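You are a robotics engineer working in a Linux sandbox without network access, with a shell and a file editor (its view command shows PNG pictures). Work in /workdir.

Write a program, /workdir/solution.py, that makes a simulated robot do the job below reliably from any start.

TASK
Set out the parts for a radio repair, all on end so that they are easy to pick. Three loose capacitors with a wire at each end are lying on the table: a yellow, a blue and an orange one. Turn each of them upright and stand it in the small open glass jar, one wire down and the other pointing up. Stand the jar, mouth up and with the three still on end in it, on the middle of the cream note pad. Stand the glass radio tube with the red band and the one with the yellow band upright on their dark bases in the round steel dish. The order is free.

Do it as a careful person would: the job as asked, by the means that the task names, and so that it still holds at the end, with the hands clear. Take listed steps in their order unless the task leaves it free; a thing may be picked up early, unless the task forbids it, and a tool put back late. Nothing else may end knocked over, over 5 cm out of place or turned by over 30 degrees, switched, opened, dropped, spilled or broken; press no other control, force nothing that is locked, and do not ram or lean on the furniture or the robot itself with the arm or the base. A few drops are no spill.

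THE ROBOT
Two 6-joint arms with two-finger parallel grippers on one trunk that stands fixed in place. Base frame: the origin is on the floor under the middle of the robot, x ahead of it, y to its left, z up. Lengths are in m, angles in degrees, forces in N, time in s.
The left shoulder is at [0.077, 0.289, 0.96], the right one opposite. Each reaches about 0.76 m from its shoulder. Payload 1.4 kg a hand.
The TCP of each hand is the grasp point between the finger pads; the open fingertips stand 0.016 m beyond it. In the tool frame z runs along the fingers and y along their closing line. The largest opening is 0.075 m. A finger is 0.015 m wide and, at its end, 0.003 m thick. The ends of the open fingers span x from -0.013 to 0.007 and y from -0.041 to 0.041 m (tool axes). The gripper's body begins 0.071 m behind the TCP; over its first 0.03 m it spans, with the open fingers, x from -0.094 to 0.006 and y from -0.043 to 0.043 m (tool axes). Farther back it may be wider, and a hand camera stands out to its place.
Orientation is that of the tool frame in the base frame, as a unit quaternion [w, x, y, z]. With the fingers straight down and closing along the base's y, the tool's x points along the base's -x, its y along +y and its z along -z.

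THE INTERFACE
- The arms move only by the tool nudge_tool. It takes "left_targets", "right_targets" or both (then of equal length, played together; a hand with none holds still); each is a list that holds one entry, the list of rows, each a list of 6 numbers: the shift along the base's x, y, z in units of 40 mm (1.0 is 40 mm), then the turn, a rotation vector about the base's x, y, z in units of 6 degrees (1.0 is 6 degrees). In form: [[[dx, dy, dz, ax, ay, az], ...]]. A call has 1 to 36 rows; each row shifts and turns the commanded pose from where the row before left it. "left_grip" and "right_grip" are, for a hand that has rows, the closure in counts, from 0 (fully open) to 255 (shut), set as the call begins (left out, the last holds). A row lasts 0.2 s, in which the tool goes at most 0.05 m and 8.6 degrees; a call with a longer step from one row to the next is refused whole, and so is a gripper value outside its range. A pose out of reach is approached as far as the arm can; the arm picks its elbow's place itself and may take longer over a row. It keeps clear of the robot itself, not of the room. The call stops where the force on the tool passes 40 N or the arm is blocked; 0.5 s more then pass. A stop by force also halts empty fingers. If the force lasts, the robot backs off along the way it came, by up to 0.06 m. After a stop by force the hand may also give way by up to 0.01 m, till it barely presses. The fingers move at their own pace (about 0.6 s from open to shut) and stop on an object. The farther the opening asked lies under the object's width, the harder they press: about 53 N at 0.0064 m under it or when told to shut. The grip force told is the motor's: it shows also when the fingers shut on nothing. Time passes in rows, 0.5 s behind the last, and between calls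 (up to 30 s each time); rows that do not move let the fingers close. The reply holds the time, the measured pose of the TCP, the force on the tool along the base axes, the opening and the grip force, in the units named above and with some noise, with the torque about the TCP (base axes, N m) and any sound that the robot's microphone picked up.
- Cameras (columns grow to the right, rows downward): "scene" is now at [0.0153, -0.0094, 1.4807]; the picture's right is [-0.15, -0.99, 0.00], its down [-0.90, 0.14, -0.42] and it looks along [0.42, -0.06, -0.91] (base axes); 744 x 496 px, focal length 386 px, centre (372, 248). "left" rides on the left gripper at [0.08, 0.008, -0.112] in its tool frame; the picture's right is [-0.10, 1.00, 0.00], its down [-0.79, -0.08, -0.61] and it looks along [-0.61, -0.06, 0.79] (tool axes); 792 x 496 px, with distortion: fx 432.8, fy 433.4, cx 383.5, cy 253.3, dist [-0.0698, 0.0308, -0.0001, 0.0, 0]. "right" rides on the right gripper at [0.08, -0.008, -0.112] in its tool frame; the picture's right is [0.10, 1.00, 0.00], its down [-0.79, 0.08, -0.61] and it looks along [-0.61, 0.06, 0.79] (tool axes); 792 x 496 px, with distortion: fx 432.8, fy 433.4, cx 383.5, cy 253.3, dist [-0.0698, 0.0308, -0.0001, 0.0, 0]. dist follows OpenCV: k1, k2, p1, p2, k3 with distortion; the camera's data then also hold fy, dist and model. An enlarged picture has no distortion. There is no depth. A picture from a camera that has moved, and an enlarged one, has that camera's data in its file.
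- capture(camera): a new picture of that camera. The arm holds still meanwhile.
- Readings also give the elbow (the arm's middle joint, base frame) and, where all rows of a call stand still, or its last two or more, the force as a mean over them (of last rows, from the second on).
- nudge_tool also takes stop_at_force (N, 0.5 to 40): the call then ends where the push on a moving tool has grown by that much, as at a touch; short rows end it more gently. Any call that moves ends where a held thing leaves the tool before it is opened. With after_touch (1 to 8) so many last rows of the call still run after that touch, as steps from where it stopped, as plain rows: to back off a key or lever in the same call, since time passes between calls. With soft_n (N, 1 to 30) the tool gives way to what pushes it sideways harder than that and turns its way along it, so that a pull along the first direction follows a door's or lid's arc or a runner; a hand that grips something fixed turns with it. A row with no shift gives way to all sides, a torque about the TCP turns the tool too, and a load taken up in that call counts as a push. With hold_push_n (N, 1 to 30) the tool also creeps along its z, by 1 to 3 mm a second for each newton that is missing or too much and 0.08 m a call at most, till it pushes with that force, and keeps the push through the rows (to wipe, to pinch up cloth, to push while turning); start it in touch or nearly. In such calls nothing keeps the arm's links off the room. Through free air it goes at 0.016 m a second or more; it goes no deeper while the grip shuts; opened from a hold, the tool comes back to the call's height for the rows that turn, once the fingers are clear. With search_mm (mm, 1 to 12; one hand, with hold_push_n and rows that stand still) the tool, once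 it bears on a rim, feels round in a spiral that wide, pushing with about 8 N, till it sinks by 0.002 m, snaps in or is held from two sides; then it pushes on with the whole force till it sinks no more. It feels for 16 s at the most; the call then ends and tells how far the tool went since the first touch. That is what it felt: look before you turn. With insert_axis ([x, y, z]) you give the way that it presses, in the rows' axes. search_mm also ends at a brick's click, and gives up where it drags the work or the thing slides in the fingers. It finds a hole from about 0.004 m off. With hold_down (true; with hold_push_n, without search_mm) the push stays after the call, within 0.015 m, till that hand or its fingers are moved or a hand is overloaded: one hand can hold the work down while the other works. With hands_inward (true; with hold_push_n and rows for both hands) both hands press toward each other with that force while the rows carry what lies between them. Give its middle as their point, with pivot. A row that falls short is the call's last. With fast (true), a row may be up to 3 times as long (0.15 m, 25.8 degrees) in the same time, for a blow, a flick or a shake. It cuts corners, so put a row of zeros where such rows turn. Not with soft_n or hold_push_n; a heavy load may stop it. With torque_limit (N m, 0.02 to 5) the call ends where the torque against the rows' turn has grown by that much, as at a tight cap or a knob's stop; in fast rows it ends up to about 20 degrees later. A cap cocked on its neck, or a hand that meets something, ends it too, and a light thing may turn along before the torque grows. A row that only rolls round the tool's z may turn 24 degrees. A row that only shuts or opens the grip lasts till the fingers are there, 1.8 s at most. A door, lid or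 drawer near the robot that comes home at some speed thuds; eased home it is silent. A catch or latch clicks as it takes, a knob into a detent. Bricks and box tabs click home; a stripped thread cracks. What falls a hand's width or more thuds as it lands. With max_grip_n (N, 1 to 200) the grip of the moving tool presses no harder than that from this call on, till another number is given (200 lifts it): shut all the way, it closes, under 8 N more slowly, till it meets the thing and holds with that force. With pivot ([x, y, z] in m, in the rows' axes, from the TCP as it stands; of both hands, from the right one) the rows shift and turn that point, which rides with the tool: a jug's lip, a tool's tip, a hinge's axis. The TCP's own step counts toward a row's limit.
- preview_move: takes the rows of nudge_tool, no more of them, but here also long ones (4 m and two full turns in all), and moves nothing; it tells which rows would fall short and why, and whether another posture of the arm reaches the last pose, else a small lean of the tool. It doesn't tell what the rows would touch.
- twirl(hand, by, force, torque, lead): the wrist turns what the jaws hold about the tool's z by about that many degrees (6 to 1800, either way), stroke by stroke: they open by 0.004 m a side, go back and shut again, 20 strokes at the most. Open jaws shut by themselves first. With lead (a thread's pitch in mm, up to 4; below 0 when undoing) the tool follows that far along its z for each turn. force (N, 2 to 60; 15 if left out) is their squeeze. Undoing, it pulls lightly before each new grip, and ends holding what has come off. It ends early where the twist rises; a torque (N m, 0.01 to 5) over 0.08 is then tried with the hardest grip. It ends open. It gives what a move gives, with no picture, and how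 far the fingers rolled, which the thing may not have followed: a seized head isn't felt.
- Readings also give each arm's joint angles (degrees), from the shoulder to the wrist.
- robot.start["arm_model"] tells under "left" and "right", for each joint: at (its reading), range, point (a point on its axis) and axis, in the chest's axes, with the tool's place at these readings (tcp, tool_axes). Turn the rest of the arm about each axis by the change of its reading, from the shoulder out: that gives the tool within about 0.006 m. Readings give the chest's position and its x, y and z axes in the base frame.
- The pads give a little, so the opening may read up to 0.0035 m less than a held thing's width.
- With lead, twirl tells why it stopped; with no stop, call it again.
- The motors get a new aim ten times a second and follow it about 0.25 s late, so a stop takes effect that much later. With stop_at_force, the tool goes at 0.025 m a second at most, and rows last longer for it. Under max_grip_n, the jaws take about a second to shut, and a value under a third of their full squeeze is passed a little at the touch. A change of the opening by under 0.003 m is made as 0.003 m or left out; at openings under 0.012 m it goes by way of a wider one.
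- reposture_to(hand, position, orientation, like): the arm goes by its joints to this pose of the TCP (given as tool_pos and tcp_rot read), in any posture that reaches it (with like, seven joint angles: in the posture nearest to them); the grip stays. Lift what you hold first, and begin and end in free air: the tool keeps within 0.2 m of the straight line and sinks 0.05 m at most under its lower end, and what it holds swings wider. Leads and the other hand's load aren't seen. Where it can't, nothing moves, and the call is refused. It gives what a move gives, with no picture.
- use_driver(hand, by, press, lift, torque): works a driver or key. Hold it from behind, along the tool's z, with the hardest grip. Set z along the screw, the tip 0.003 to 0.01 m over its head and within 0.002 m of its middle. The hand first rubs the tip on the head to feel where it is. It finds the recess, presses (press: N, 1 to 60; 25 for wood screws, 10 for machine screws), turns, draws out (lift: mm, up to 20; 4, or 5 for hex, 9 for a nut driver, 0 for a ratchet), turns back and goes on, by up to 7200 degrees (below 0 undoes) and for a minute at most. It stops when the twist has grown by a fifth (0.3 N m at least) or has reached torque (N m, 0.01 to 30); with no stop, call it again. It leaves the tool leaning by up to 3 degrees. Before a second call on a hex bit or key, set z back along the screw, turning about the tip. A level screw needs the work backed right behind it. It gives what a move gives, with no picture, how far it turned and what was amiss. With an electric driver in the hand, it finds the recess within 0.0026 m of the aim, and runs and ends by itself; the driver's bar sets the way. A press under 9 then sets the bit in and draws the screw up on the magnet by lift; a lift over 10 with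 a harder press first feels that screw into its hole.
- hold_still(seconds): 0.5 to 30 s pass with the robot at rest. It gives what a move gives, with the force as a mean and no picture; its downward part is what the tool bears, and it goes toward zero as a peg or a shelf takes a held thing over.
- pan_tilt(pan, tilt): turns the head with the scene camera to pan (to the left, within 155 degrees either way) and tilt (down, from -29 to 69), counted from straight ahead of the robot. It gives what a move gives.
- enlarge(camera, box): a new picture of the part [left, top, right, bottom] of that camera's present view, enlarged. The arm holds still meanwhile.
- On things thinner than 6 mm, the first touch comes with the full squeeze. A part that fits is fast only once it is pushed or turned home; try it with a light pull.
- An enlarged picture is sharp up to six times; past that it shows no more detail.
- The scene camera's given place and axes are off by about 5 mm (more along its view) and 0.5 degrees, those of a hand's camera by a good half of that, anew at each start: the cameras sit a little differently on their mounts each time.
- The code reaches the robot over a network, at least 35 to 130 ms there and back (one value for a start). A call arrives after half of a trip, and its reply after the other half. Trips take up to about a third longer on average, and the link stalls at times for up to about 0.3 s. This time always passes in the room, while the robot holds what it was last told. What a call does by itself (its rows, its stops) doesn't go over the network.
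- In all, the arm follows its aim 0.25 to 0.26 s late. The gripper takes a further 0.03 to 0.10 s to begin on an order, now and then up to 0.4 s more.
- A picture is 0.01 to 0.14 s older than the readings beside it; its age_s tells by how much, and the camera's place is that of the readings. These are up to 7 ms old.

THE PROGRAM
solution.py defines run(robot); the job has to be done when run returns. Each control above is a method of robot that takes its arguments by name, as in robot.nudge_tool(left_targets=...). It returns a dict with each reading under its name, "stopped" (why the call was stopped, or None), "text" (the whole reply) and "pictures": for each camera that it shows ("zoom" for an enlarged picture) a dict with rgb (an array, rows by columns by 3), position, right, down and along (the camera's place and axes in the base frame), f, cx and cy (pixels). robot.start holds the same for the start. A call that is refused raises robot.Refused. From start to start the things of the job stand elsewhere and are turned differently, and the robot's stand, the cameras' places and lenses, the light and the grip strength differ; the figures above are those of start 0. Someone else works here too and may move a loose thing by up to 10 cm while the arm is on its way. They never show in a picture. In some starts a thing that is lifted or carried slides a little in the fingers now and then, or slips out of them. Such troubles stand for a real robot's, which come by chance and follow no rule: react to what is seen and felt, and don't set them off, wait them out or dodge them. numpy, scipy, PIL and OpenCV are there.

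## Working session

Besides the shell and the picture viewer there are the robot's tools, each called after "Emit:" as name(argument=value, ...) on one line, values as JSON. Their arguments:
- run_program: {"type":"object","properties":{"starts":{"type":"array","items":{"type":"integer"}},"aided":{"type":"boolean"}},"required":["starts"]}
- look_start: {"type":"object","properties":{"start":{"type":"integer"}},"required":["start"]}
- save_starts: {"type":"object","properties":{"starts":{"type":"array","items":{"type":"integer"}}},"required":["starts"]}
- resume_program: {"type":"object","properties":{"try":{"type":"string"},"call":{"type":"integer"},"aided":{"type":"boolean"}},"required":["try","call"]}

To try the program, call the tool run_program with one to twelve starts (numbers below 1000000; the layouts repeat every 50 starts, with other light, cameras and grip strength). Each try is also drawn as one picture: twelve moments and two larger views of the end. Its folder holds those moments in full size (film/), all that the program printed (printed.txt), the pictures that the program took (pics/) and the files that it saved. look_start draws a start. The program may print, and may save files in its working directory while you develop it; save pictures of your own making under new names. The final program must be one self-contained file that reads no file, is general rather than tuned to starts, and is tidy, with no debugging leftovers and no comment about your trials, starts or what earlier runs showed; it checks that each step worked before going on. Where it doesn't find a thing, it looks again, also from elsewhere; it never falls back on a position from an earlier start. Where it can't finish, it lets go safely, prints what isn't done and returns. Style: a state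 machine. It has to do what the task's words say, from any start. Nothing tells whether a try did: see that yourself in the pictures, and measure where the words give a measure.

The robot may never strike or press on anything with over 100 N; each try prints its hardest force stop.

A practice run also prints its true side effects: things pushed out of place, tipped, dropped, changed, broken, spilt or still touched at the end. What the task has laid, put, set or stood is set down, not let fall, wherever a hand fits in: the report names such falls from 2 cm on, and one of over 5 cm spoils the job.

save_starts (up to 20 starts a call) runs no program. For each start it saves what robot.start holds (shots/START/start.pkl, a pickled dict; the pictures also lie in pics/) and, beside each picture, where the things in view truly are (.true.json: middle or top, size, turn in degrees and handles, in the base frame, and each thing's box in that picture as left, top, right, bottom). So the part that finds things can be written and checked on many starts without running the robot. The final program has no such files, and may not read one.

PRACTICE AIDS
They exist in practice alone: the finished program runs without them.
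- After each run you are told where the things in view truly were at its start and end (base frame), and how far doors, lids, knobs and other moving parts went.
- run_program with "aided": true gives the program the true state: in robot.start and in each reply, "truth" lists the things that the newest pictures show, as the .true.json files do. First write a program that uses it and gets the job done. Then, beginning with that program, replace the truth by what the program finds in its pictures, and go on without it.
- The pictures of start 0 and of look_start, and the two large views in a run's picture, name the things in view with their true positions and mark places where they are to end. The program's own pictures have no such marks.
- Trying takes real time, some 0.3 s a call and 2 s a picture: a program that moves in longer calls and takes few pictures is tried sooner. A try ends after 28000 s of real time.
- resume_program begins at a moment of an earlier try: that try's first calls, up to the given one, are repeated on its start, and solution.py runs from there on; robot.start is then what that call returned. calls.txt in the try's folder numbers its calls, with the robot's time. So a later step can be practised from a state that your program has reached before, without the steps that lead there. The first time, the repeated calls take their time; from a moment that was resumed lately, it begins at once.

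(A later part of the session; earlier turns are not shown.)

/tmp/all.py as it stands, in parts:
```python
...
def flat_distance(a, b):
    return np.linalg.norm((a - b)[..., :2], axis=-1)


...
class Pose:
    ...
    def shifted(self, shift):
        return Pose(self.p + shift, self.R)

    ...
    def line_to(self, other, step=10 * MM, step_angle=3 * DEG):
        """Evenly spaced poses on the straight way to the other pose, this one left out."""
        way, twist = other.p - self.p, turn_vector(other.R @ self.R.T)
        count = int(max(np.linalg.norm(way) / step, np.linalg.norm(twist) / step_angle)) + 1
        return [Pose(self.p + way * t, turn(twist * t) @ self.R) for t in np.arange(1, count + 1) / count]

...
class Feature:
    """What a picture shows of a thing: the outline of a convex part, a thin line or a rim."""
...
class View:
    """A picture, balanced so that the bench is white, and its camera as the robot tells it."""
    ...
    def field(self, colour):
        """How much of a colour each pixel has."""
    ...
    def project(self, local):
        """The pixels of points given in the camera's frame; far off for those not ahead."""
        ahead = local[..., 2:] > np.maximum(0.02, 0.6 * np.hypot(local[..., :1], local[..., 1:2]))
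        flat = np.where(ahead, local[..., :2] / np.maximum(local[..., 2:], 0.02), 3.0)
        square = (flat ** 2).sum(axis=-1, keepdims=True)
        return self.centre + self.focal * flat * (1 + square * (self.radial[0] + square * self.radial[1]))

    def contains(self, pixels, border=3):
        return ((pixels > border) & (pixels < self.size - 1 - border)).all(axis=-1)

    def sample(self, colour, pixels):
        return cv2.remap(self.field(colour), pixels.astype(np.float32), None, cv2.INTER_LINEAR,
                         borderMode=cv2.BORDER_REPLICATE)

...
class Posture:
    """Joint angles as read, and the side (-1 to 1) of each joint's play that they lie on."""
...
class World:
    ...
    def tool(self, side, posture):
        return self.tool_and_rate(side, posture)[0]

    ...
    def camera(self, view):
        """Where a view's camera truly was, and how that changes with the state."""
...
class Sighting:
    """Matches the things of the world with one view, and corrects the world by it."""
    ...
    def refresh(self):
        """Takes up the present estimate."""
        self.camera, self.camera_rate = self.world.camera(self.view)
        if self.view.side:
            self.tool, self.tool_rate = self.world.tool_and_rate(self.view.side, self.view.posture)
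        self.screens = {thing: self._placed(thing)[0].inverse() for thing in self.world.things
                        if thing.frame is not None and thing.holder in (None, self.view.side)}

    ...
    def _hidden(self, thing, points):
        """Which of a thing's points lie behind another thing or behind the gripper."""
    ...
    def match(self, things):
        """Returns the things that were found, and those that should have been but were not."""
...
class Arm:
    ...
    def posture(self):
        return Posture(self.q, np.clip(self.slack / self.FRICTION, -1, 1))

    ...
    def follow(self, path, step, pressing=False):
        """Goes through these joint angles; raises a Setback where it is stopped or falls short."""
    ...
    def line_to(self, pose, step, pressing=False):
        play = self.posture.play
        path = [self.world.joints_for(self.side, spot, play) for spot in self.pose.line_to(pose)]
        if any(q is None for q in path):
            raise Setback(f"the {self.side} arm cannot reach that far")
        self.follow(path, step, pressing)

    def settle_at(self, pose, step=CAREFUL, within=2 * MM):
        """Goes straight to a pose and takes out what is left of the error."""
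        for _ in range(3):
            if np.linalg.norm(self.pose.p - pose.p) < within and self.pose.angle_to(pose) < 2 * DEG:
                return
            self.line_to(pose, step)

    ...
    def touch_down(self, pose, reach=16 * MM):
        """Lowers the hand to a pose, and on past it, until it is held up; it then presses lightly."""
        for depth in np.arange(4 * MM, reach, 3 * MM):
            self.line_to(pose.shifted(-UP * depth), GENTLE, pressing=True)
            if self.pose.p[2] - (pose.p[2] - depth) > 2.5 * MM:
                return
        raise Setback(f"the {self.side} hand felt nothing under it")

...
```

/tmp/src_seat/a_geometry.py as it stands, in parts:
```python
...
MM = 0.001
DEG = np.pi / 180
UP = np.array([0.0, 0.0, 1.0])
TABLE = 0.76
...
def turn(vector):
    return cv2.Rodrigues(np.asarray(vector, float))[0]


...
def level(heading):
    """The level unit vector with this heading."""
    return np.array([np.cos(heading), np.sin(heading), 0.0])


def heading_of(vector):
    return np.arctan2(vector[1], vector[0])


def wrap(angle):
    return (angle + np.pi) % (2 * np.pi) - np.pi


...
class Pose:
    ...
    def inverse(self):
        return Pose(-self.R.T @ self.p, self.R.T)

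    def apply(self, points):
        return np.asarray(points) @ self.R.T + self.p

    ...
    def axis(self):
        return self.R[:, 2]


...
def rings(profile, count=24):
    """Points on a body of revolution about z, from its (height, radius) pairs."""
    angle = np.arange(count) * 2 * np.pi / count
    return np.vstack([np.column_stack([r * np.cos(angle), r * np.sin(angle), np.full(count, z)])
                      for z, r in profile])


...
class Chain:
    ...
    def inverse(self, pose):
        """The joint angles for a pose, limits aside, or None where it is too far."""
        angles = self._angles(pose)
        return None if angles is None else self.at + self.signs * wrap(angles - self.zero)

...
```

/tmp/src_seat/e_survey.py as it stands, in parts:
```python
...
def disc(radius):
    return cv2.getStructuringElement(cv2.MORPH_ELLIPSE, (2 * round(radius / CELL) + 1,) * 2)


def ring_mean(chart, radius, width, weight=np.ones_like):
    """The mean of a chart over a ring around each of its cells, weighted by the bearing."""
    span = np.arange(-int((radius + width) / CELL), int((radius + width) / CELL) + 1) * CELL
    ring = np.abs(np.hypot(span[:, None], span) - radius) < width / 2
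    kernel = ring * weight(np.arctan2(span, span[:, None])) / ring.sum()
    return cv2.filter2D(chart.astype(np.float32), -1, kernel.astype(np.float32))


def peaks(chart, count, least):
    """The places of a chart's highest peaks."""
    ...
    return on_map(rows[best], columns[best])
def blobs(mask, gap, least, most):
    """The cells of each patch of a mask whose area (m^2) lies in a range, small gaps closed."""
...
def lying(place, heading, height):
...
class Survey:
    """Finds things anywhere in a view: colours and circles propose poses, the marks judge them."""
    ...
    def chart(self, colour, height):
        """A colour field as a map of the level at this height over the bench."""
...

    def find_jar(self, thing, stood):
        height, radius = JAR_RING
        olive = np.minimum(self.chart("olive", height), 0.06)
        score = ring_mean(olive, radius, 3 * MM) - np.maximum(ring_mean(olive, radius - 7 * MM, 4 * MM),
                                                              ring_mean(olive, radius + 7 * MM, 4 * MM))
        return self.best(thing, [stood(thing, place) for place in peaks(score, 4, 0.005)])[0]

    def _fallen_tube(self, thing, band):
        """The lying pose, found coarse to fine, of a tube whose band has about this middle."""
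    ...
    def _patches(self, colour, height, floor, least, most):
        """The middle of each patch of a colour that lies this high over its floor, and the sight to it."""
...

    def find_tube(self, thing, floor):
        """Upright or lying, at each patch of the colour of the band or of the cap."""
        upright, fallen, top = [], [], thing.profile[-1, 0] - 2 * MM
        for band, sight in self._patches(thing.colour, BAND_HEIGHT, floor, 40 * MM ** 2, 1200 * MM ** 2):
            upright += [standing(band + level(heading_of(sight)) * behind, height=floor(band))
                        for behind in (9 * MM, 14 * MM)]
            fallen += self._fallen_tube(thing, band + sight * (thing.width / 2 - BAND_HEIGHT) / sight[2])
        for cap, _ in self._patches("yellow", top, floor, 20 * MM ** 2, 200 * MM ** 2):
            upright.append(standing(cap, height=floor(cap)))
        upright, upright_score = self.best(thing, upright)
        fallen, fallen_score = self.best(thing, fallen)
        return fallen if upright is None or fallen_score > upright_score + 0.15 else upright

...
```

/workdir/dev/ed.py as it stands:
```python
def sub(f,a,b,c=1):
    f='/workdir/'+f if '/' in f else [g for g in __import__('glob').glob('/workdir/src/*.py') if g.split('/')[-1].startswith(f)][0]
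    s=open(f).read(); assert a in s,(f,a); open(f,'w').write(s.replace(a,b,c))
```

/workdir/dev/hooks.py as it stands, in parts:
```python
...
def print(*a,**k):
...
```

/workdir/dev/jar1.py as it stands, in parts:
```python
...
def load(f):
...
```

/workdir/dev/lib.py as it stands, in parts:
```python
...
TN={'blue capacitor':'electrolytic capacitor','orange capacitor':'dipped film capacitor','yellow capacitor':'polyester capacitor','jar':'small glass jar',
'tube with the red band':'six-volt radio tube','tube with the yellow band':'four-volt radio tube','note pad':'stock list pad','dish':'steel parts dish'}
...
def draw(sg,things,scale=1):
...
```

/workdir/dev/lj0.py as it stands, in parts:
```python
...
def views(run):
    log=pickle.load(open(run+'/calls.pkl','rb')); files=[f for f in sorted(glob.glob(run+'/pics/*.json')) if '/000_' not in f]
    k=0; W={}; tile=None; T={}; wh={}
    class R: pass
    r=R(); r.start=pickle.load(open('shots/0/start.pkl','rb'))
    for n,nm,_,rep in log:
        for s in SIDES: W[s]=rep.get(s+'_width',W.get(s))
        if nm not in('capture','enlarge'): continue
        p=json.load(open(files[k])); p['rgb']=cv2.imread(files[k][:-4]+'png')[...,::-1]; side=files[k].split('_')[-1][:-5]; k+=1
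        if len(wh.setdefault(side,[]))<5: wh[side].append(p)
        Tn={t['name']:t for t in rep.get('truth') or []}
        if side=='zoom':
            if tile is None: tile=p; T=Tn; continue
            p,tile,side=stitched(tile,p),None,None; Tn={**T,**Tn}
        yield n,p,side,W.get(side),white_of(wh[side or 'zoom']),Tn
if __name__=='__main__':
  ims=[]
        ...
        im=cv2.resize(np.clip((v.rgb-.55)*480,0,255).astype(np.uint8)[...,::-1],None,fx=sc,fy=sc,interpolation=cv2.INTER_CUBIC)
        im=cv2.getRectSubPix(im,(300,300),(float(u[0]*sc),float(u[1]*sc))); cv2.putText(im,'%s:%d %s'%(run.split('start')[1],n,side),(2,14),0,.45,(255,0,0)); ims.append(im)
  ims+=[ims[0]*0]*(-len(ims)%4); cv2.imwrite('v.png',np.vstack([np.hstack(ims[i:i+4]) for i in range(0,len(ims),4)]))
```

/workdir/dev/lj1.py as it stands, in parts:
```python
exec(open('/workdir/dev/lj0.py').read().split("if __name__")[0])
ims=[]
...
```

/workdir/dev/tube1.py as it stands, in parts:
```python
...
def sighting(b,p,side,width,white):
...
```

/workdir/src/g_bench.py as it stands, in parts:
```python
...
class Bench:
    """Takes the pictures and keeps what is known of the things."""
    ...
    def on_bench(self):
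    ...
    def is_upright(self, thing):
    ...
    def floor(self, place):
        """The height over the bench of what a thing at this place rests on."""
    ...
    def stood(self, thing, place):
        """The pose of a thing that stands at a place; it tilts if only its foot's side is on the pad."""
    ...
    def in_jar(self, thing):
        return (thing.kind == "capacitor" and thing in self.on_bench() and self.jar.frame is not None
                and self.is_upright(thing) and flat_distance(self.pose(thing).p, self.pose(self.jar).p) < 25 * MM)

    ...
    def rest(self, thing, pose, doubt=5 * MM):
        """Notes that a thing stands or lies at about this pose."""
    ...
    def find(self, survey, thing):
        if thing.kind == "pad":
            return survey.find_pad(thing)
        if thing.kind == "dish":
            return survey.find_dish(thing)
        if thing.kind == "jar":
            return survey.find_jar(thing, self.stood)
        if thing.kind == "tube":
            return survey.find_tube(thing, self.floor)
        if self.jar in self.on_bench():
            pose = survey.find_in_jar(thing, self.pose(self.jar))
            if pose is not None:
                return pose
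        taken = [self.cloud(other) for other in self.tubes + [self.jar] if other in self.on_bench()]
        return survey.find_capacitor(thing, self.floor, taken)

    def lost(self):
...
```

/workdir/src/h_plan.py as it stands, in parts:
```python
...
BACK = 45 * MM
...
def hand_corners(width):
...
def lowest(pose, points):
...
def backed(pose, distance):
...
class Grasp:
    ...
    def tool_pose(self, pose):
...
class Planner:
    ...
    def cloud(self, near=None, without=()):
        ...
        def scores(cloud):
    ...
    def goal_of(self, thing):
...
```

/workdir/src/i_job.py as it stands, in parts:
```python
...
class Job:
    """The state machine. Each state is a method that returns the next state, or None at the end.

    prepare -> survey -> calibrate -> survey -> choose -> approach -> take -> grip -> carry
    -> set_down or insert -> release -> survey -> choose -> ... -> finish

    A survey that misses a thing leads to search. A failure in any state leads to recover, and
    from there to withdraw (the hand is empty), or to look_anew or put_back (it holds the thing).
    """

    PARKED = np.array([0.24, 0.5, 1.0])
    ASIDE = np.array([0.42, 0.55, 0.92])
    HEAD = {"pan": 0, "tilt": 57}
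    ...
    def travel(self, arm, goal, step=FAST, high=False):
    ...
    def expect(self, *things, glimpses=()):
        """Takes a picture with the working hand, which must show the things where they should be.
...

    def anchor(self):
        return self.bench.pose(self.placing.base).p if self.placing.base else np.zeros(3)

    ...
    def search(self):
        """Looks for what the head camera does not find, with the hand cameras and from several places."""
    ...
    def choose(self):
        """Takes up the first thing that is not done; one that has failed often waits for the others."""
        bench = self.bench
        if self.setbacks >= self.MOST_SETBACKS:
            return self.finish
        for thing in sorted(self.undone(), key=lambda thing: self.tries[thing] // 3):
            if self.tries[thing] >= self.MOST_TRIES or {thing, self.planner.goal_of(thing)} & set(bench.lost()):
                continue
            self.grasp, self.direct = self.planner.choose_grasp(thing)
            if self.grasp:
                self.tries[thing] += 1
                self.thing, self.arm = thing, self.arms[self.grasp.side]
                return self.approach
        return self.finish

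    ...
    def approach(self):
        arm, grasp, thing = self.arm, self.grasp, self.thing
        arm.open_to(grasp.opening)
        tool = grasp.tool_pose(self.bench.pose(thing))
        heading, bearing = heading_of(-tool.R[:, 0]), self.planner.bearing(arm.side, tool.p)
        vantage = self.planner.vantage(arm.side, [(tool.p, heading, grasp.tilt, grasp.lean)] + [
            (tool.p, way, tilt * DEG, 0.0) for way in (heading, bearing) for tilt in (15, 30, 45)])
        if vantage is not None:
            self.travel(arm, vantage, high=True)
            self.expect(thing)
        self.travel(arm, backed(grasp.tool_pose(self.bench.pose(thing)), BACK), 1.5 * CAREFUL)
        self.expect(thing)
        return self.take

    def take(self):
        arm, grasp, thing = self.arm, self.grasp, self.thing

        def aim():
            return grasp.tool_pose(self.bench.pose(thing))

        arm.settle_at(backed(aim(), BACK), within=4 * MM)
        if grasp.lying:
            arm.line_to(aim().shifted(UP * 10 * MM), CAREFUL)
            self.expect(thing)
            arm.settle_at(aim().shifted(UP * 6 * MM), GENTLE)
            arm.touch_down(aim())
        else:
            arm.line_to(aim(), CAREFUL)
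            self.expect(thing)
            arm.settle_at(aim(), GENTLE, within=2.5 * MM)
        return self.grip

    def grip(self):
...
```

View /workdir/v.png

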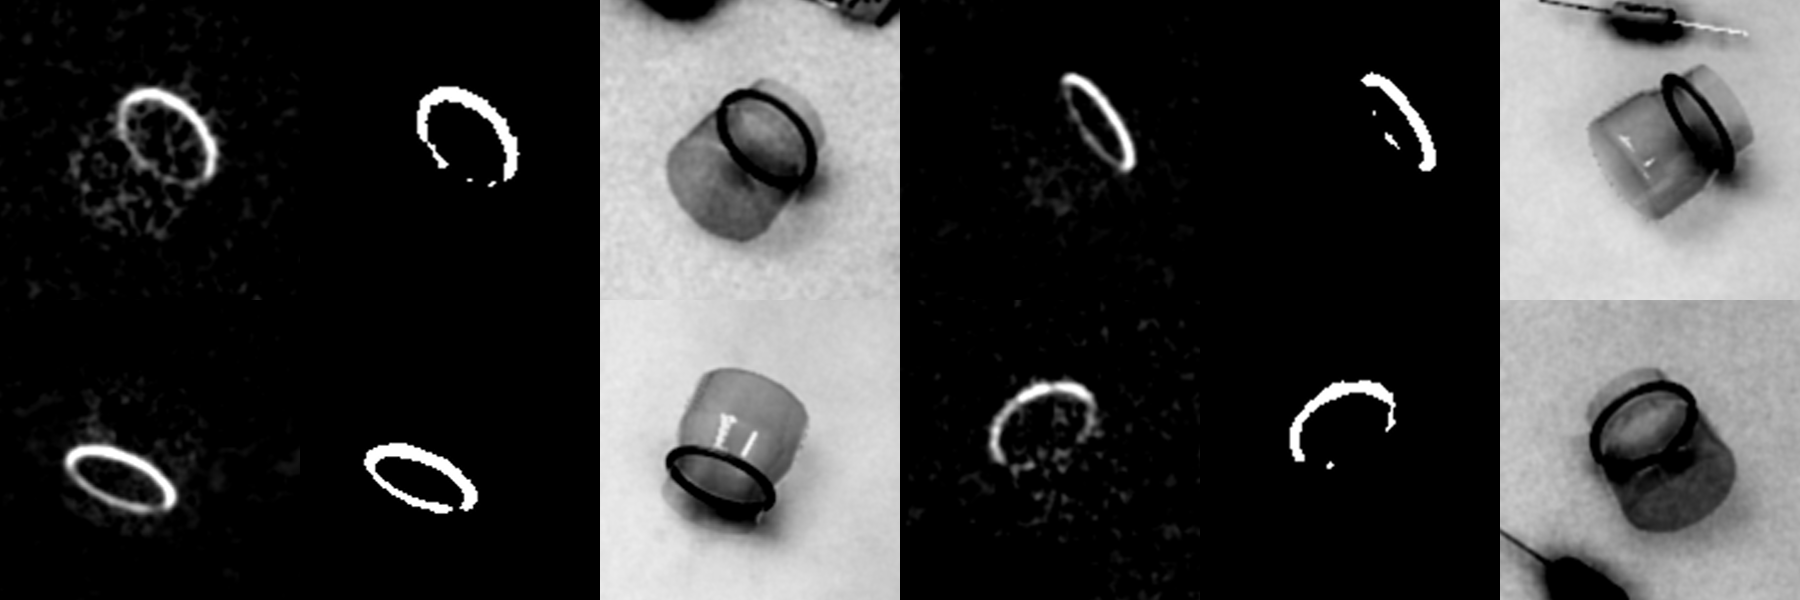

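```bash
cd /workdir; export OMP_NUM_THREADS=1 OPENBLAS_NUM_THREADS=1; cp -r src /tmp/src_026; python3 - <<'E'
exec(open('/workdir/dev/ed.py').read())
s=open('src/e_survey.py').read()
a=s.index('    def find_jar('); b=s.index('    def find_tube(')
s=s[:a]+'''    def _patches(self, colour, height, floor, least, most, amount=0.25):
        """The middle of each patch of a colour that lies this high over its floor, and the sight to it."""
        for cells in blobs(self.chart(colour, height) > amount, 2 * MM, least, most):
            middle = cells.mean(axis=0) + height * UP
            sight = middle - self.sighting.camera.p
            yield middle + sight * floor(middle) / sight[2], sight

    def _fallen(self, thing, spot, along):
        """The lying pose, found coarse to fine, of a thing whose axis passes near a spot so far along."""
        scale = self.view.focal[0] / np.linalg.norm(spot - self.sighting.camera.p)
        heading = 0.0
        for offs, slack in ((range(0, 360, 12), 3.5 * MM * scale), (range(-12, 13, 3), 2 * MM * scale)):
            pose, _ = self.best(thing, [lying(spot - level(way) * along, way, spot[2] - TABLE)
                                        for way in heading + np.array(offs) * DEG], slack, least=0.2)
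            if pose is None:
                return []
            spot, heading = pose.apply(UP * along), heading_of(pose.axis)
        return [pose]

    def find_jar(self, thing, stood, floor):
        height, radius = JAR_RING
        olive = np.minimum(self.chart("olive", height), 0.06)
        score = ring_mean(olive, radius, 3 * MM) - np.maximum(ring_mean(olive, radius - 7 * MM, 4 * MM),
                                                              ring_mean(olive, radius + 7 * MM, 4 * MM))
        upright = self.best(thing, [stood(thing, place) for place in peaks(score, 4, 0.005)])[0]
        return self._find_fallen_jar(thing, floor) if upright is None else upright

    def _find_fallen_jar(self, thing, floor):
        """Under each olive arc; the glass, a little darker than the bench, shows which end is the foot."""
        glass = Feature("outline", "grey", -0.08, rings(thing.profile))
        whole, poses = replace(thing, features=thing.features + [glass]), []
        for arc, _ in self._patches("olive", thing.width / 2 + 10 * MM, floor, 90 * MM ** 2, 800 * MM ** 2, 0.03):
            poses += self._fallen(whole, arc - UP * 10 * MM, JAR_RING[0])
        on_neck = Pose(MM * np.array([4.5, 0, 0]), turn(np.array([0, -9 * DEG, 0])))
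        return self.best(whole, poses + [pose @ on_neck for pose in poses])[0]

'''+s[b:]
s=s.replace("self._fallen_tube(thing, band + sight * (thing.width / 2 - BAND_HEIGHT) / sight[2])","self._fallen(thing, band + sight * (thing.width / 2 - BAND_HEIGHT) / sight[2], BAND_HEIGHT)")
open('src/e_survey.py','w').write(s)
sub('g','survey.find_jar(thing, self.stood)','survey.find_jar(thing, self.stood, self.floor)')
E
grep -n "def axes_along" -A8 src/a_geometry.py
cat > dev/lj2.py <<'E'
exec(open('/workdir/dev/lj0.py').read().split("if __name__")[0])
class R: start=pickle.load(open('shots/0/start.pkl','rb'))
ims=[]
for run in sys.argv[1:]:
    seen=None; count=0
    for n,p,side,width,white,T in views(run):
        t=T.get(TN['jar'])
        if not t or t['tilt']<80 or (side is None and seen==t['centre']) or count>=6: continue
        v=View(p,white); c=v.camera.inverse().apply(np.array(t['centre'])); u=v.project(c)
        if not v.contains(u,40): continue
        if side is None: seen=t['centre']
        b=Bench(R)
        if side: v.side,v.width,v.posture=side,width,Posture(b.chains[side].inverse(v.camera@b.mounts[side].inverse()))
        if side and v.posture.q is None: continue
        sg=Sighting(b.world,v)
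        if side and sg._hidden(None,np.array([t['centre']]))[0]: continue
        count+=1; sv=Survey(sg); sv.SURE={'jar':.75}; scores=[]; ob=sv.best
        def best(*a,**k):
            if len(a)==2 and len(a[0].features)==2: k['least']=.2
            r=ob(*a,**k); scores.append(r[1]); return r
        sv.best=best; t0=time.time(); pose=sv.find_jar(b.jar,b.stood,b.floor); txt='none'
        if pose is not None:
            b.rest(b.jar,pose); sg.refresh(); sc_=sg.search(b.jar)[1]; f,m=sg.match([b.jar]); P=b.pose(b.jar)
            txt='%s e%.0f h%.0f t%.0f/%s m%.2f'%('UP' if pose.axis[2]>.7 else 'ly',np.linalg.norm(P.apply(UP*.026)-t['centre'])*1e3,wrap(heading_of(P.axis)-t['yaw']*DEG)/DEG,np.degrees(np.arccos(P.axis[2])),t['tilt'],sc_ or 0)
        r=int(.06*v.focal[0]/c[2]); sc=130/r
        im=cv2.getRectSubPix(draw(sg,[b.jar],sc),(260,260),(float(u[0]*sc),float(u[1]*sc)))
        cv2.putText(im,'%s:%d %s'%(run.split('start')[1],n,side),(2,14),0,.45,(255,0,0)); cv2.putText(im,txt,(2,236),0,.45,(255,0,0)); cv2.putText(im,'%.2f n%d %.1fs'%(scores[-1],len(scores),time.time()-t0),(2,254),0,.45,(255,0,0)); ims.append(im)
ims+=[ims[0]*0]*(-len(ims)%6); cv2.imwrite('v.png',np.vstack([np.hstack(ims[i:i+6]) for i in range(0,len(ims),6)]))
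E
python3 dev/lj2.py runs/020_start54 runs/020_start58 runs/020_start79 runs/026_start60
```

```text
68:def axes_along(z, towards=(1.0, 0.3, 0.2)):
69-    """Axes whose third one is z and whose first one faces `towards`."""
70-    z = unit(np.asarray(z, float))
71-    y = unit(np.cross(z, towards))
72-    return np.column_stack([np.cross(y, z), y, z])
73-
74-
75-def hand_axes(heading, tilt=0.0, lean=0.0):
76-    """Tool axes: fingers down, tilted to point along the heading, then leant to its left."""
```

View /workdir/v.png

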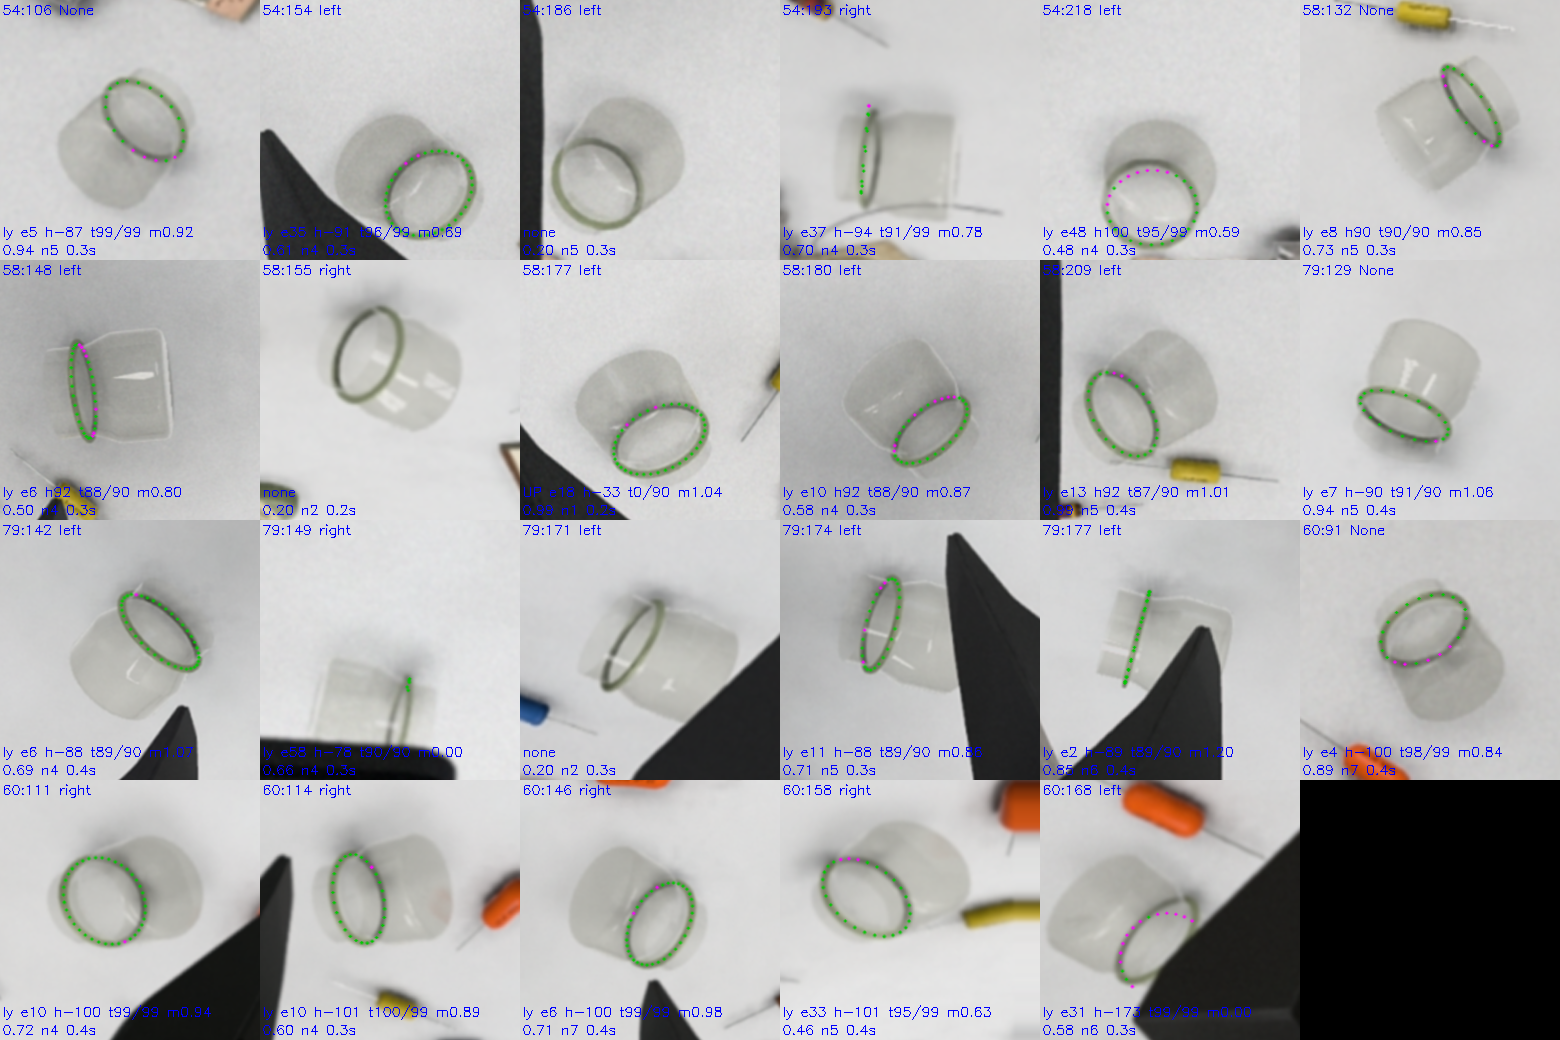

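```bash
cd /workdir; export OMP_NUM_THREADS=1 OPENBLAS_NUM_THREADS=1; cat > dev/lj3.py <<'E'
exec(open('/workdir/dev/lj0.py').read().split("if __name__")[0])
class R: start=pickle.load(open('shots/0/start.pkl','rb'))
out=[];N=0
for run in sys.argv[1:]:
    jar=None
    for k,(n,p,side,width,white,T) in enumerate(views(run)):
        jar=T.get(TN['jar'],jar)
        if k>20 or (side and k%2): continue
        v=View(p,white); b=Bench(R)
        if side: v.side,v.width,v.posture=side,width,Posture(b.chains[side].inverse(v.camera@b.mounts[side].inverse()))
        if side and v.posture.q is None: continue
        sg=Sighting(b.world,v); sv=Survey(sg); ob=sv.best; N+=1
        def best(th,poses,*a,**k):
            if not a:
                for P in poses:
                    s=ob(th,[P],least=.2)[1]
                    if s>.4 and flat_distance(P.p,np.array(jar['centre']))>.09: out.append((round(s,2),run[-7:],n,side,(P.p*1e3).round().tolist()))
            return ob(th,poses,*a,**k)
        sv.best=best; sv._find_fallen_jar(b.jar,b.floor)
print(N,'views'); print(*sorted(out,reverse=True)[:14],sep='\n')
E
python3 dev/lj3.py runs/026* runs/021* 2>&1 | tail -20
```

```text
168 views
(np.float64(0.78), 'start55', 37, 'right', [713.0, 455.0, 789.0])
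(np.float64(0.68), 'start63', 41, 'right', [692.0, -94.0, 785.0])
(np.float64(0.67), 'start55', 46, 'right', [685.0, -136.0, 785.0])
(np.float64(0.65), 'start75', 23, 'right', [681.0, 202.0, 789.0])
(np.float64(0.65), 'start75', 5, None, [562.0, 225.0, 789.0])
(np.float64(0.64), 'start75', 53, None, [562.0, 226.0, 784.0])
(np.float64(0.63), 'start75', 5, None, [562.0, 225.0, 784.0])
(np.float64(0.63), 'start61', 5, None, [616.0, 226.0, 784.0])
(np.float64(0.62), 'start77', 9, 'left', [669.0, 320.0, 784.0])
(np.float64(0.62), 'start75', 23, 'right', [681.0, 202.0, 784.0])
(np.float64(0.62), 'start61', 34, None, [616.0, 226.0, 784.0])
(np.float64(0.61), 'start75', 53, None, [562.0, 226.0, 789.0])
(np.float64(0.61), 'start60', 5, None, [620.0, 229.0, 784.0])
(np.float64(0.59), 'start63', 41, 'right', [692.0, -94.0, 789.0])
```

```bash
cd /workdir; export OMP_NUM_THREADS=1 OPENBLAS_NUM_THREADS=1; python3 - <<'E'
exec(open('/workdir/dev/ed.py').read())
s=open('src/e_survey.py').read()
a=s.index('        glass = Feature('); b=s.index('    def find_tube(')
s=s[:a]+'''        glass = Feature("outline", "grey", -0.08, rings(thing.profile))
        on_neck = Pose(MM * np.array([4.5, 0, 0]), turn(np.array([0, -9 * DEG, 0])))
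        whole, poses = replace(thing, features=thing.features + [glass]), []
        for arc, _ in self._patches("olive", thing.width / 2 + 10 * MM, floor, 90 * MM ** 2, 800 * MM ** 2, 0.03):
            for pose in self._fallen(whole, arc - UP * 10 * MM, JAR_RING[0]):
                poses.append(self.best(whole, [pose, pose @ on_neck], least=0.55)[0])
        return self.best(thing, filter(None, poses), least=0.68)[0]

'''+s[b:]
open('src/e_survey.py','w').write(s)
sub('dev/lj3.py',"if not a:","poses=list(poses)\n            if len(th.features)==1:")
sub('dev/lj2.py',"if len(a)==2 and len(a[0].features)==2: k['least']=.2","if k.get('least')==.68: k['least']=.2")
E
python3 dev/lj3.py runs/026* runs/021* 2>&1 | tail -20;  sed -i 's/; ims.append(im)$/; ims.append(im); print(run[-2:],n,side,txt,"%.2f"%scores[-1])/' dev/lj2.py; python3 dev/lj2.py runs/020_start54 runs/020_start58 runs/020_start79 runs/026_start60
```

```text
168 views
(np.float64(0.73), 'start75', 53, None, [562.0, 226.0, 784.0])
(np.float64(0.7), 'start61', 34, None, [616.0, 226.0, 784.0])
(np.float64(0.69), 'start61', 5, None, [616.0, 226.0, 784.0])
(np.float64(0.68), 'start60', 5, None, [621.0, 230.0, 784.0])
(np.float64(0.65), 'start75', 5, None, [564.0, 225.0, 789.0])
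54 106 None ly e5 h-87 t99/99 m0.92 0.89
54 154 left ly e35 h-91 t96/99 m0.71 0.62
54 186 left none 0.20
54 193 right ly e37 h-94 t91/99 m0.78 0.66
54 218 left none 0.20
58 132 None ly e8 h90 t90/90 m0.85 0.82
58 148 left none 0.20
58 155 right none 0.20
58 177 left UP e18 h-33 t0/90 m1.04 0.99
58 180 left ly e10 h92 t88/90 m0.87 0.84
58 209 left ly e13 h92 t87/90 m1.00 0.98
79 129 None ly e7 h-90 t91/90 m1.06 1.05
79 142 left ly e6 h-88 t89/90 m1.08 1.06
79 149 right none 0.20
79 171 left none 0.20
79 174 left ly e10 h-88 t89/90 m0.85 0.86
79 177 left ly e3 h-89 t89/90 m1.18 1.18
60 91 None ly e4 h-100 t98/99 m0.84 0.79
60 111 right ly e9 h-100 t99/99 m0.91 0.83
60 114 right ly e10 h-101 t100/99 m0.92 0.88
60 146 right ly e6 h-100 t99/99 m0.98 0.92
60 158 right none 0.20
60 168 left none 0.20
```

```bash
cd /workdir; export OMP_NUM_THREADS=1 OPENBLAS_NUM_THREADS=1; cat > dev/lj4.py <<'E'
exec(open('/workdir/dev/lj0.py').read().split("if __name__")[0])
class R: start=pickle.load(open('shots/0/start.pkl','rb'))
for run in sys.argv[1:]:
    jar=None; c=0
    for k,(n,p,side,width,white,T) in enumerate(views(run)):
        jar=T.get(TN['jar'],jar)
        if side or (jar['tilt']<80 and n>60) or c>2: continue
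        v=View(p,white); b=Bench(R)
        sg=Sighting(b.world,v); sv=Survey(sg); ob=sv.best
        def best(th,poses,*a,**k):
            global c
            poses=list(poses)
            if len(th.features)==1:
                for P in poses:
                    s=ob(th,[P],least=.2)[1]; px=v.project(sg.camera.inverse().apply(P.apply(th.surface)))[None]; c+=1
                    print(run[-7:],n,'TRUE ' if flat_distance(P.p,np.array(jar['centre']))<.05 else 'false',jar['tilt'],'%.2f'%s,'grey %.2f'%np.median(v.sample('grey',px)),'olive %.3f'%np.median(v.sample('olive',px)))
            return ob(th,poses,*a,**k)
        sv.best=best; sv._find_fallen_jar(b.jar,b.floor)
E
python3 dev/lj4.py runs/020_start54 runs/020_start58 runs/020_start79 runs/026_start60 runs/021_start75 runs/021_start61
```

```text
start54 5 TRUE  0 1.16 grey 0.84 olive 0.009
start54 34 TRUE  0 1.19 grey 0.84 olive 0.008
start54 53 TRUE  0 1.17 grey 0.85 olive 0.006
start58 53 TRUE  0 0.60 grey 0.88 olive 0.009
start58 132 TRUE  90 0.82 grey 0.85 olive -0.000
start58 164 TRUE  90 0.86 grey 0.85 olive 0.000
start79 5 TRUE  0 0.60 grey 0.81 olive 0.003
start79 5 false 0 0.65 grey 0.74 olive 0.007
start79 34 TRUE  0 0.62 grey 0.81 olive 0.003
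start60 5 TRUE  0 1.15 grey 0.81 olive 0.005
start60 5 false 0 0.68 grey 0.75 olive 0.006
start60 34 TRUE  0 1.14 grey 0.80 olive 0.000
start75 5 TRUE  0 0.53 grey 0.82 olive 0.003
start75 5 false 0 0.65 grey 0.74 olive 0.006
start75 34 TRUE  0 0.66 grey 0.82 olive 0.002
start61 5 false 0 0.69 grey 0.79 olive 0.006
start61 34 false 0 0.70 grey 0.79 olive 0.005
```

```bash
cd /workdir; export OMP_NUM_THREADS=1 OPENBLAS_NUM_THREADS=1; cat > dev/lj5.py <<'E'
exec(open('/workdir/dev/lj0.py').read().split("if __name__")[0])
class R: start=pickle.load(open('shots/0/start.pkl','rb'))
ims=[]
for run in sys.argv[1:]:
    n,p,side,width,white,T=next(views(run)); v=View(p,white); b=Bench(R); sg=Sighting(b.world,v); sv=Survey(sg); ob=sv.best
    def best(th,poses,*a,**k):
        poses=list(poses)
        if len(th.features)==1:
            for P in poses:
                if flat_distance(P.p,np.array(T[TN['jar']]['centre']))>.05:
                    b.rest(b.jar,P); sg.refresh(); u=v.project(v.camera.inverse().apply(P.apply(UP*.026))); sc=2.5
                    ims.append(cv2.getRectSubPix(draw(sg,[b.jar],sc),(260,260),(float(u[0]*sc),float(u[1]*sc))))
                    ims.append(cv2.getRectSubPix(cv2.cvtColor(cv2.resize(np.clip(v.field('olive')*255/.12,0,255).astype(np.uint8),None,fx=sc,fy=sc),cv2.COLOR_GRAY2BGR),(260,260),(float(u[0]*sc),float(u[1]*sc))))
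        return ob(th,poses,*a,**k)
    sv.best=best; sv._find_fallen_jar(b.jar,b.floor)
cv2.imwrite('v.png',np.hstack(ims[:6]))
E
python3 dev/lj5.py runs/020_start79 runs/026_start60 runs/021_start61
```

```text
(no output)
```

View /workdir/v.png

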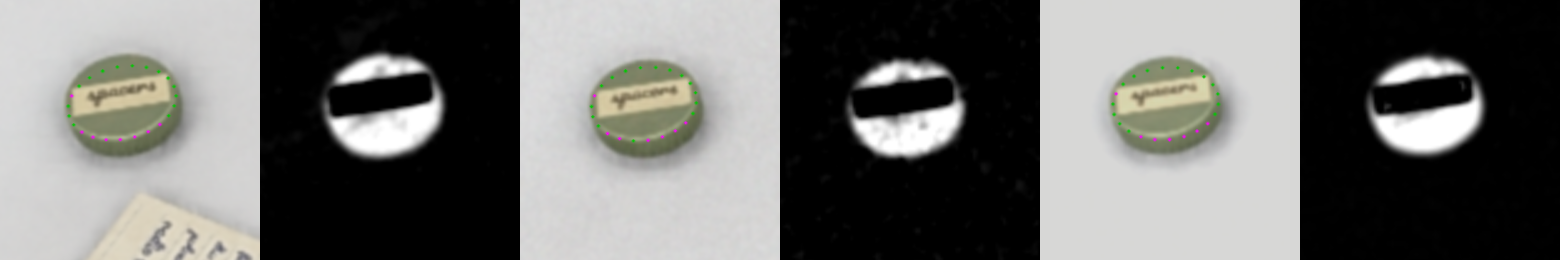

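```bash
cd /workdir; export OMP_NUM_THREADS=1 OPENBLAS_NUM_THREADS=1; python3 - <<'E'
exec(open('/workdir/dev/ed.py').read())
sub('e','''    def _patches(self, colour, height, floor, least, most, amount=0.25):
        """The middle of each patch of a colour that lies this high over its floor, and the sight to it."""
        for cells in blobs(self.chart(colour, height) > amount, 2 * MM, least, most):''','''    def _patches(self, mask, height, floor, least, most):
        """The middle of each patch of a map that lies this high over its floor, and the sight to it."""
        for cells in blobs(mask, 2 * MM, least, most):''')
s=open('src/e_survey.py').read()
a=s.index('        """Under each olive arc'); b=s.index('    def find_tube(')
s=s[:a]+'''        """Under each thin olive arc; the glass, darker than the bench, shows which end is the foot."""
        height = thing.width / 2 + 10 * MM
        olive = (self.chart("olive", height) > 0.03).astype(np.uint8)
        thin = olive > cv2.dilate(cv2.erode(olive, disc(6 * MM)), disc(36 * MM))
        glass = Feature("outline", "grey", -0.08, rings(thing.profile))
        on_neck = Pose(MM * np.array([4.5, 0, 0]), turn(np.array([0, -9 * DEG, 0])))
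        whole, poses = replace(thing, features=thing.features + [glass]), []
        for arc, _ in self._patches(thin, height, floor, 90 * MM ** 2, 800 * MM ** 2):
            for pose in self._fallen(whole, arc - UP * 10 * MM, JAR_RING[0]):
                poses.append(self.best(whole, [pose, pose @ on_neck], least=0.55)[0])
        return self.best(thing, filter(None, poses), least=0.68)[0]

'''+s[b:]
open('src/e_survey.py','w').write(s)
sub('e','''        for band, sight in self._patches(thing.colour, BAND_HEIGHT, floor, 40 * MM ** 2, 1200 * MM ** 2):''','''        bands, caps = self.chart(thing.colour, BAND_HEIGHT) > 0.25, self.chart("yellow", top) > 0.25
        for band, sight in self._patches(bands, BAND_HEIGHT, floor, 40 * MM ** 2, 1200 * MM ** 2):''')
sub('e','self._patches("yellow", top, floor','self._patches(caps, top, floor')
sub('g','''        return (thing.kind == "capacitor" and thing in self.on_bench() and self.jar.frame is not None
                and self.is_upright(thing) and flat_distance(self.pose(thing).p, self.pose(self.jar).p) < 25 * MM)''','''        return (thing.kind == "capacitor" and self.stands(thing) and self.stands(self.jar)
                and flat_distance(self.pose(thing).p, self.pose(self.jar).p) < 25 * MM)''')
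E
grep -n "is_upright\|in_jar(\|riders(\|frame is" src/*.py
```

```text
src/d_world.py:164:                        if thing.frame is not None and thing.holder in (None, self.view.side)}
src/e_survey.py:193:    def find_in_jar(self, thing, jar):
src/g_bench.py:32:        return [thing for thing in self.things if thing.frame is not None and not thing.holder]
src/g_bench.py:37:    def is_upright(self, thing):
src/g_bench.py:42:        if self.pad.frame is None:
src/g_bench.py:50:        if self.dish.frame is not None and flat_distance(place, self.pose(self.dish).p) < DISH_RIM[1]:
src/g_bench.py:62:    def in_jar(self, thing):
src/g_bench.py:66:    def riders(self, thing):
src/g_bench.py:68:        return [other for other in self.capacitors if thing is self.jar and self.in_jar(other)]
src/g_bench.py:116:        for thing in self.riders(self.jar):
src/g_bench.py:121:        for thing in self.riders(self.jar):
src/g_bench.py:122:            pose = Survey(sighting).find_in_jar(thing, self.pose(self.jar)) if thing in missed else None
src/g_bench.py:137:            pose = survey.find_in_jar(thing, self.pose(self.jar))
src/g_bench.py:144:        return [thing for thing in self.things if thing.frame is None]
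src/g_bench.py:167:        changed = self.lost() + missed + self.riders(self.jar) * (self.jar in missed)
src/g_bench.py:168:        in_jar = {thing: self.pose(thing) for thing in self.riders(self.jar)
src/h_plan.py:132:        if self.bench.is_upright(thing):
src/h_plan.py:176:        cloud = self.cloud(spots[0][0] if base else None, [thing, self.bench.pad] + self.bench.riders(thing))
src/h_plan.py:208:        around = self.cloud(place.p, [thing, jar, self.bench.pad] + self.bench.riders(jar))
src/h_plan.py:231:    def in_jar(self, side, thing, held):
src/h_plan.py:252:        inmates = bench.riders(bench.jar)
src/i_job.py:71:        if thing not in bench.on_bench() or goal.frame is None:
src/i_job.py:74:            return bench.in_jar(thing)
src/i_job.py:144:        places = [bench.pose(thing).p for thing in (bench.jar, bench.dish) if thing.frame is not None]
src/i_job.py:228:        for rider in self.bench.riders(thing):
src/i_job.py:342:        self.direct &= self.planner.goal_of(self.thing).frame is not None
```

```bash
cd /workdir; export OMP_NUM_THREADS=1 OPENBLAS_NUM_THREADS=1; python3 - <<'E'
exec(open('/workdir/dev/ed.py').read())
sub('g','''    def is_upright(self, thing):
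        return abs(self.pose(thing).axis[2]) > 0.7''','''    def stands(self, thing):
        return thing in self.on_bench() and abs(self.pose(thing).axis[2]) > 0.7''')
sub('g','if self.jar in self.on_bench():','if self.stands(self.jar):')
sub('h','self.bench.is_upright(thing)','self.bench.stands(thing)')
sub('i','if thing not in bench.on_bench() or goal.frame is None:','if not (bench.stands(thing) and bench.stands(goal)):')
sub('i','''            if self.tries[thing] >= self.MOST_TRIES or {thing, self.planner.goal_of(thing)} & set(bench.lost()):
                continue''','''            goal = self.planner.goal_of(thing)
            if self.tries[thing] >= self.MOST_TRIES or thing in bench.lost() or not bench.stands(goal):
                continue''')
sub('i','self.direct &= self.planner.goal_of(self.thing).frame is not None','self.direct &= bench.stands(self.planner.goal_of(self.thing))')
sub('i','''        self.travel(arm, backed(grasp.tool_pose(self.bench.pose(thing)), BACK), 1.5 * CAREFUL)
        self.expect(thing)
        return self.take

    def take(self):
        arm, grasp, thing = self.arm, self.grasp, self.thing

        def aim():
            return grasp.tool_pose(self.bench.pose(thing))

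        arm.settle_at(backed(aim(), BACK), within=4 * MM)
        if grasp.lying:
            arm.line_to(aim().shifted(UP * 10 * MM), CAREFUL)
            self.expect(thing)
            arm.settle_at(aim().shifted(UP * 6 * MM), GENTLE)
            arm.touch_down(aim())
        else:
            arm.line_to(aim(), CAREFUL)
            self.expect(thing)
            arm.settle_at(aim(), GENTLE, within=2.5 * MM)
        return self.grip
''','''        return self.descend

    def descend(self):
        """Comes down before the thing, with one more look while the hand is still higher than it."""
        arm, thing = self.arm, self.thing
        path = self.planner.path(arm, backed(self.reach(), BACK))
        over = self.planner.part_over(arm, path, thing)
        if 0 < len(over) < len(path):
            arm.follow(over, 1.5 * CAREFUL)
            self.expect(thing)
        self.travel(arm, backed(self.reach(), BACK), 1.5 * CAREFUL)
        self.expect(thing)
        return self.take

    def take(self):
        arm, thing = self.arm, self.thing
        arm.settle_at(backed(self.reach(), BACK), within=4 * MM)
        if self.grasp.lying:
            arm.line_to(self.reach().shifted(UP * 10 * MM), CAREFUL)
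            self.expect(thing)
            arm.settle_at(self.reach().shifted(UP * 6 * MM), GENTLE)
            arm.touch_down(self.reach())
        else:
            arm.line_to(self.reach(), CAREFUL)
            self.expect(thing)
            arm.settle_at(self.reach(), GENTLE, within=2.5 * MM)
        return self.grip
''')
sub('i','tool = grasp.tool_pose(self.bench.pose(thing))\n        heading','tool = self.reach()\n        heading')
sub('i','''    def anchor(self):''','''    def reach(self):
        """The tool pose that takes the thing, by the newest estimates."""
        return self.grasp.tool_pose(self.bench.pose(self.thing))

    def anchor(self):''')
sub('i','choose -> approach -> take -> grip -> carry\n    -> set_down','choose -> approach -> descend -> take -> grip\n    -> carry -> set_down')
s=open('src/h_plan.py').read()
s+='''
    def part_over(self, arm, path, thing):
        """The first part of a path, as far as the hand stays higher than a thing."""
        top, corners = self.bench.cloud(thing)[:, 2].max() + 6 * MM, hand_corners(arm.width)
        return list(itertools.takewhile(
            lambda q: lowest(self.world.tool(arm.side, Posture(q)), corners) > top, path))
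'''
open('src/h_plan.py','w').write(s)
E
python3 dev/lj3.py runs/026* runs/021* 2>&1 | tail; python3 dev/lj2.py runs/020_start54 runs/020_start58 runs/020_start79 runs/026_start60 | grep None; grep -c ease_past_rim runs/026*/log.txt; echo jar > dev/mode.txt
```

```text
168 views

54 106 None ly e5 h-87 t99/99 m0.92 0.89
58 132 None ly e8 h90 t90/90 m0.85 0.82
79 129 None ly e7 h-90 t91/90 m1.06 1.05
60 91 None ly e4 h-100 t98/99 m0.84 0.79
runs/026_start51/log.txt:0
runs/026_start52/log.txt:0
runs/026_start55/log.txt:0
runs/026_start57/log.txt:0
runs/026_start58/log.txt:0
runs/026_start60/log.txt:0
runs/026_start76/log.txt:1
runs/026_start77/log.txt:1
```

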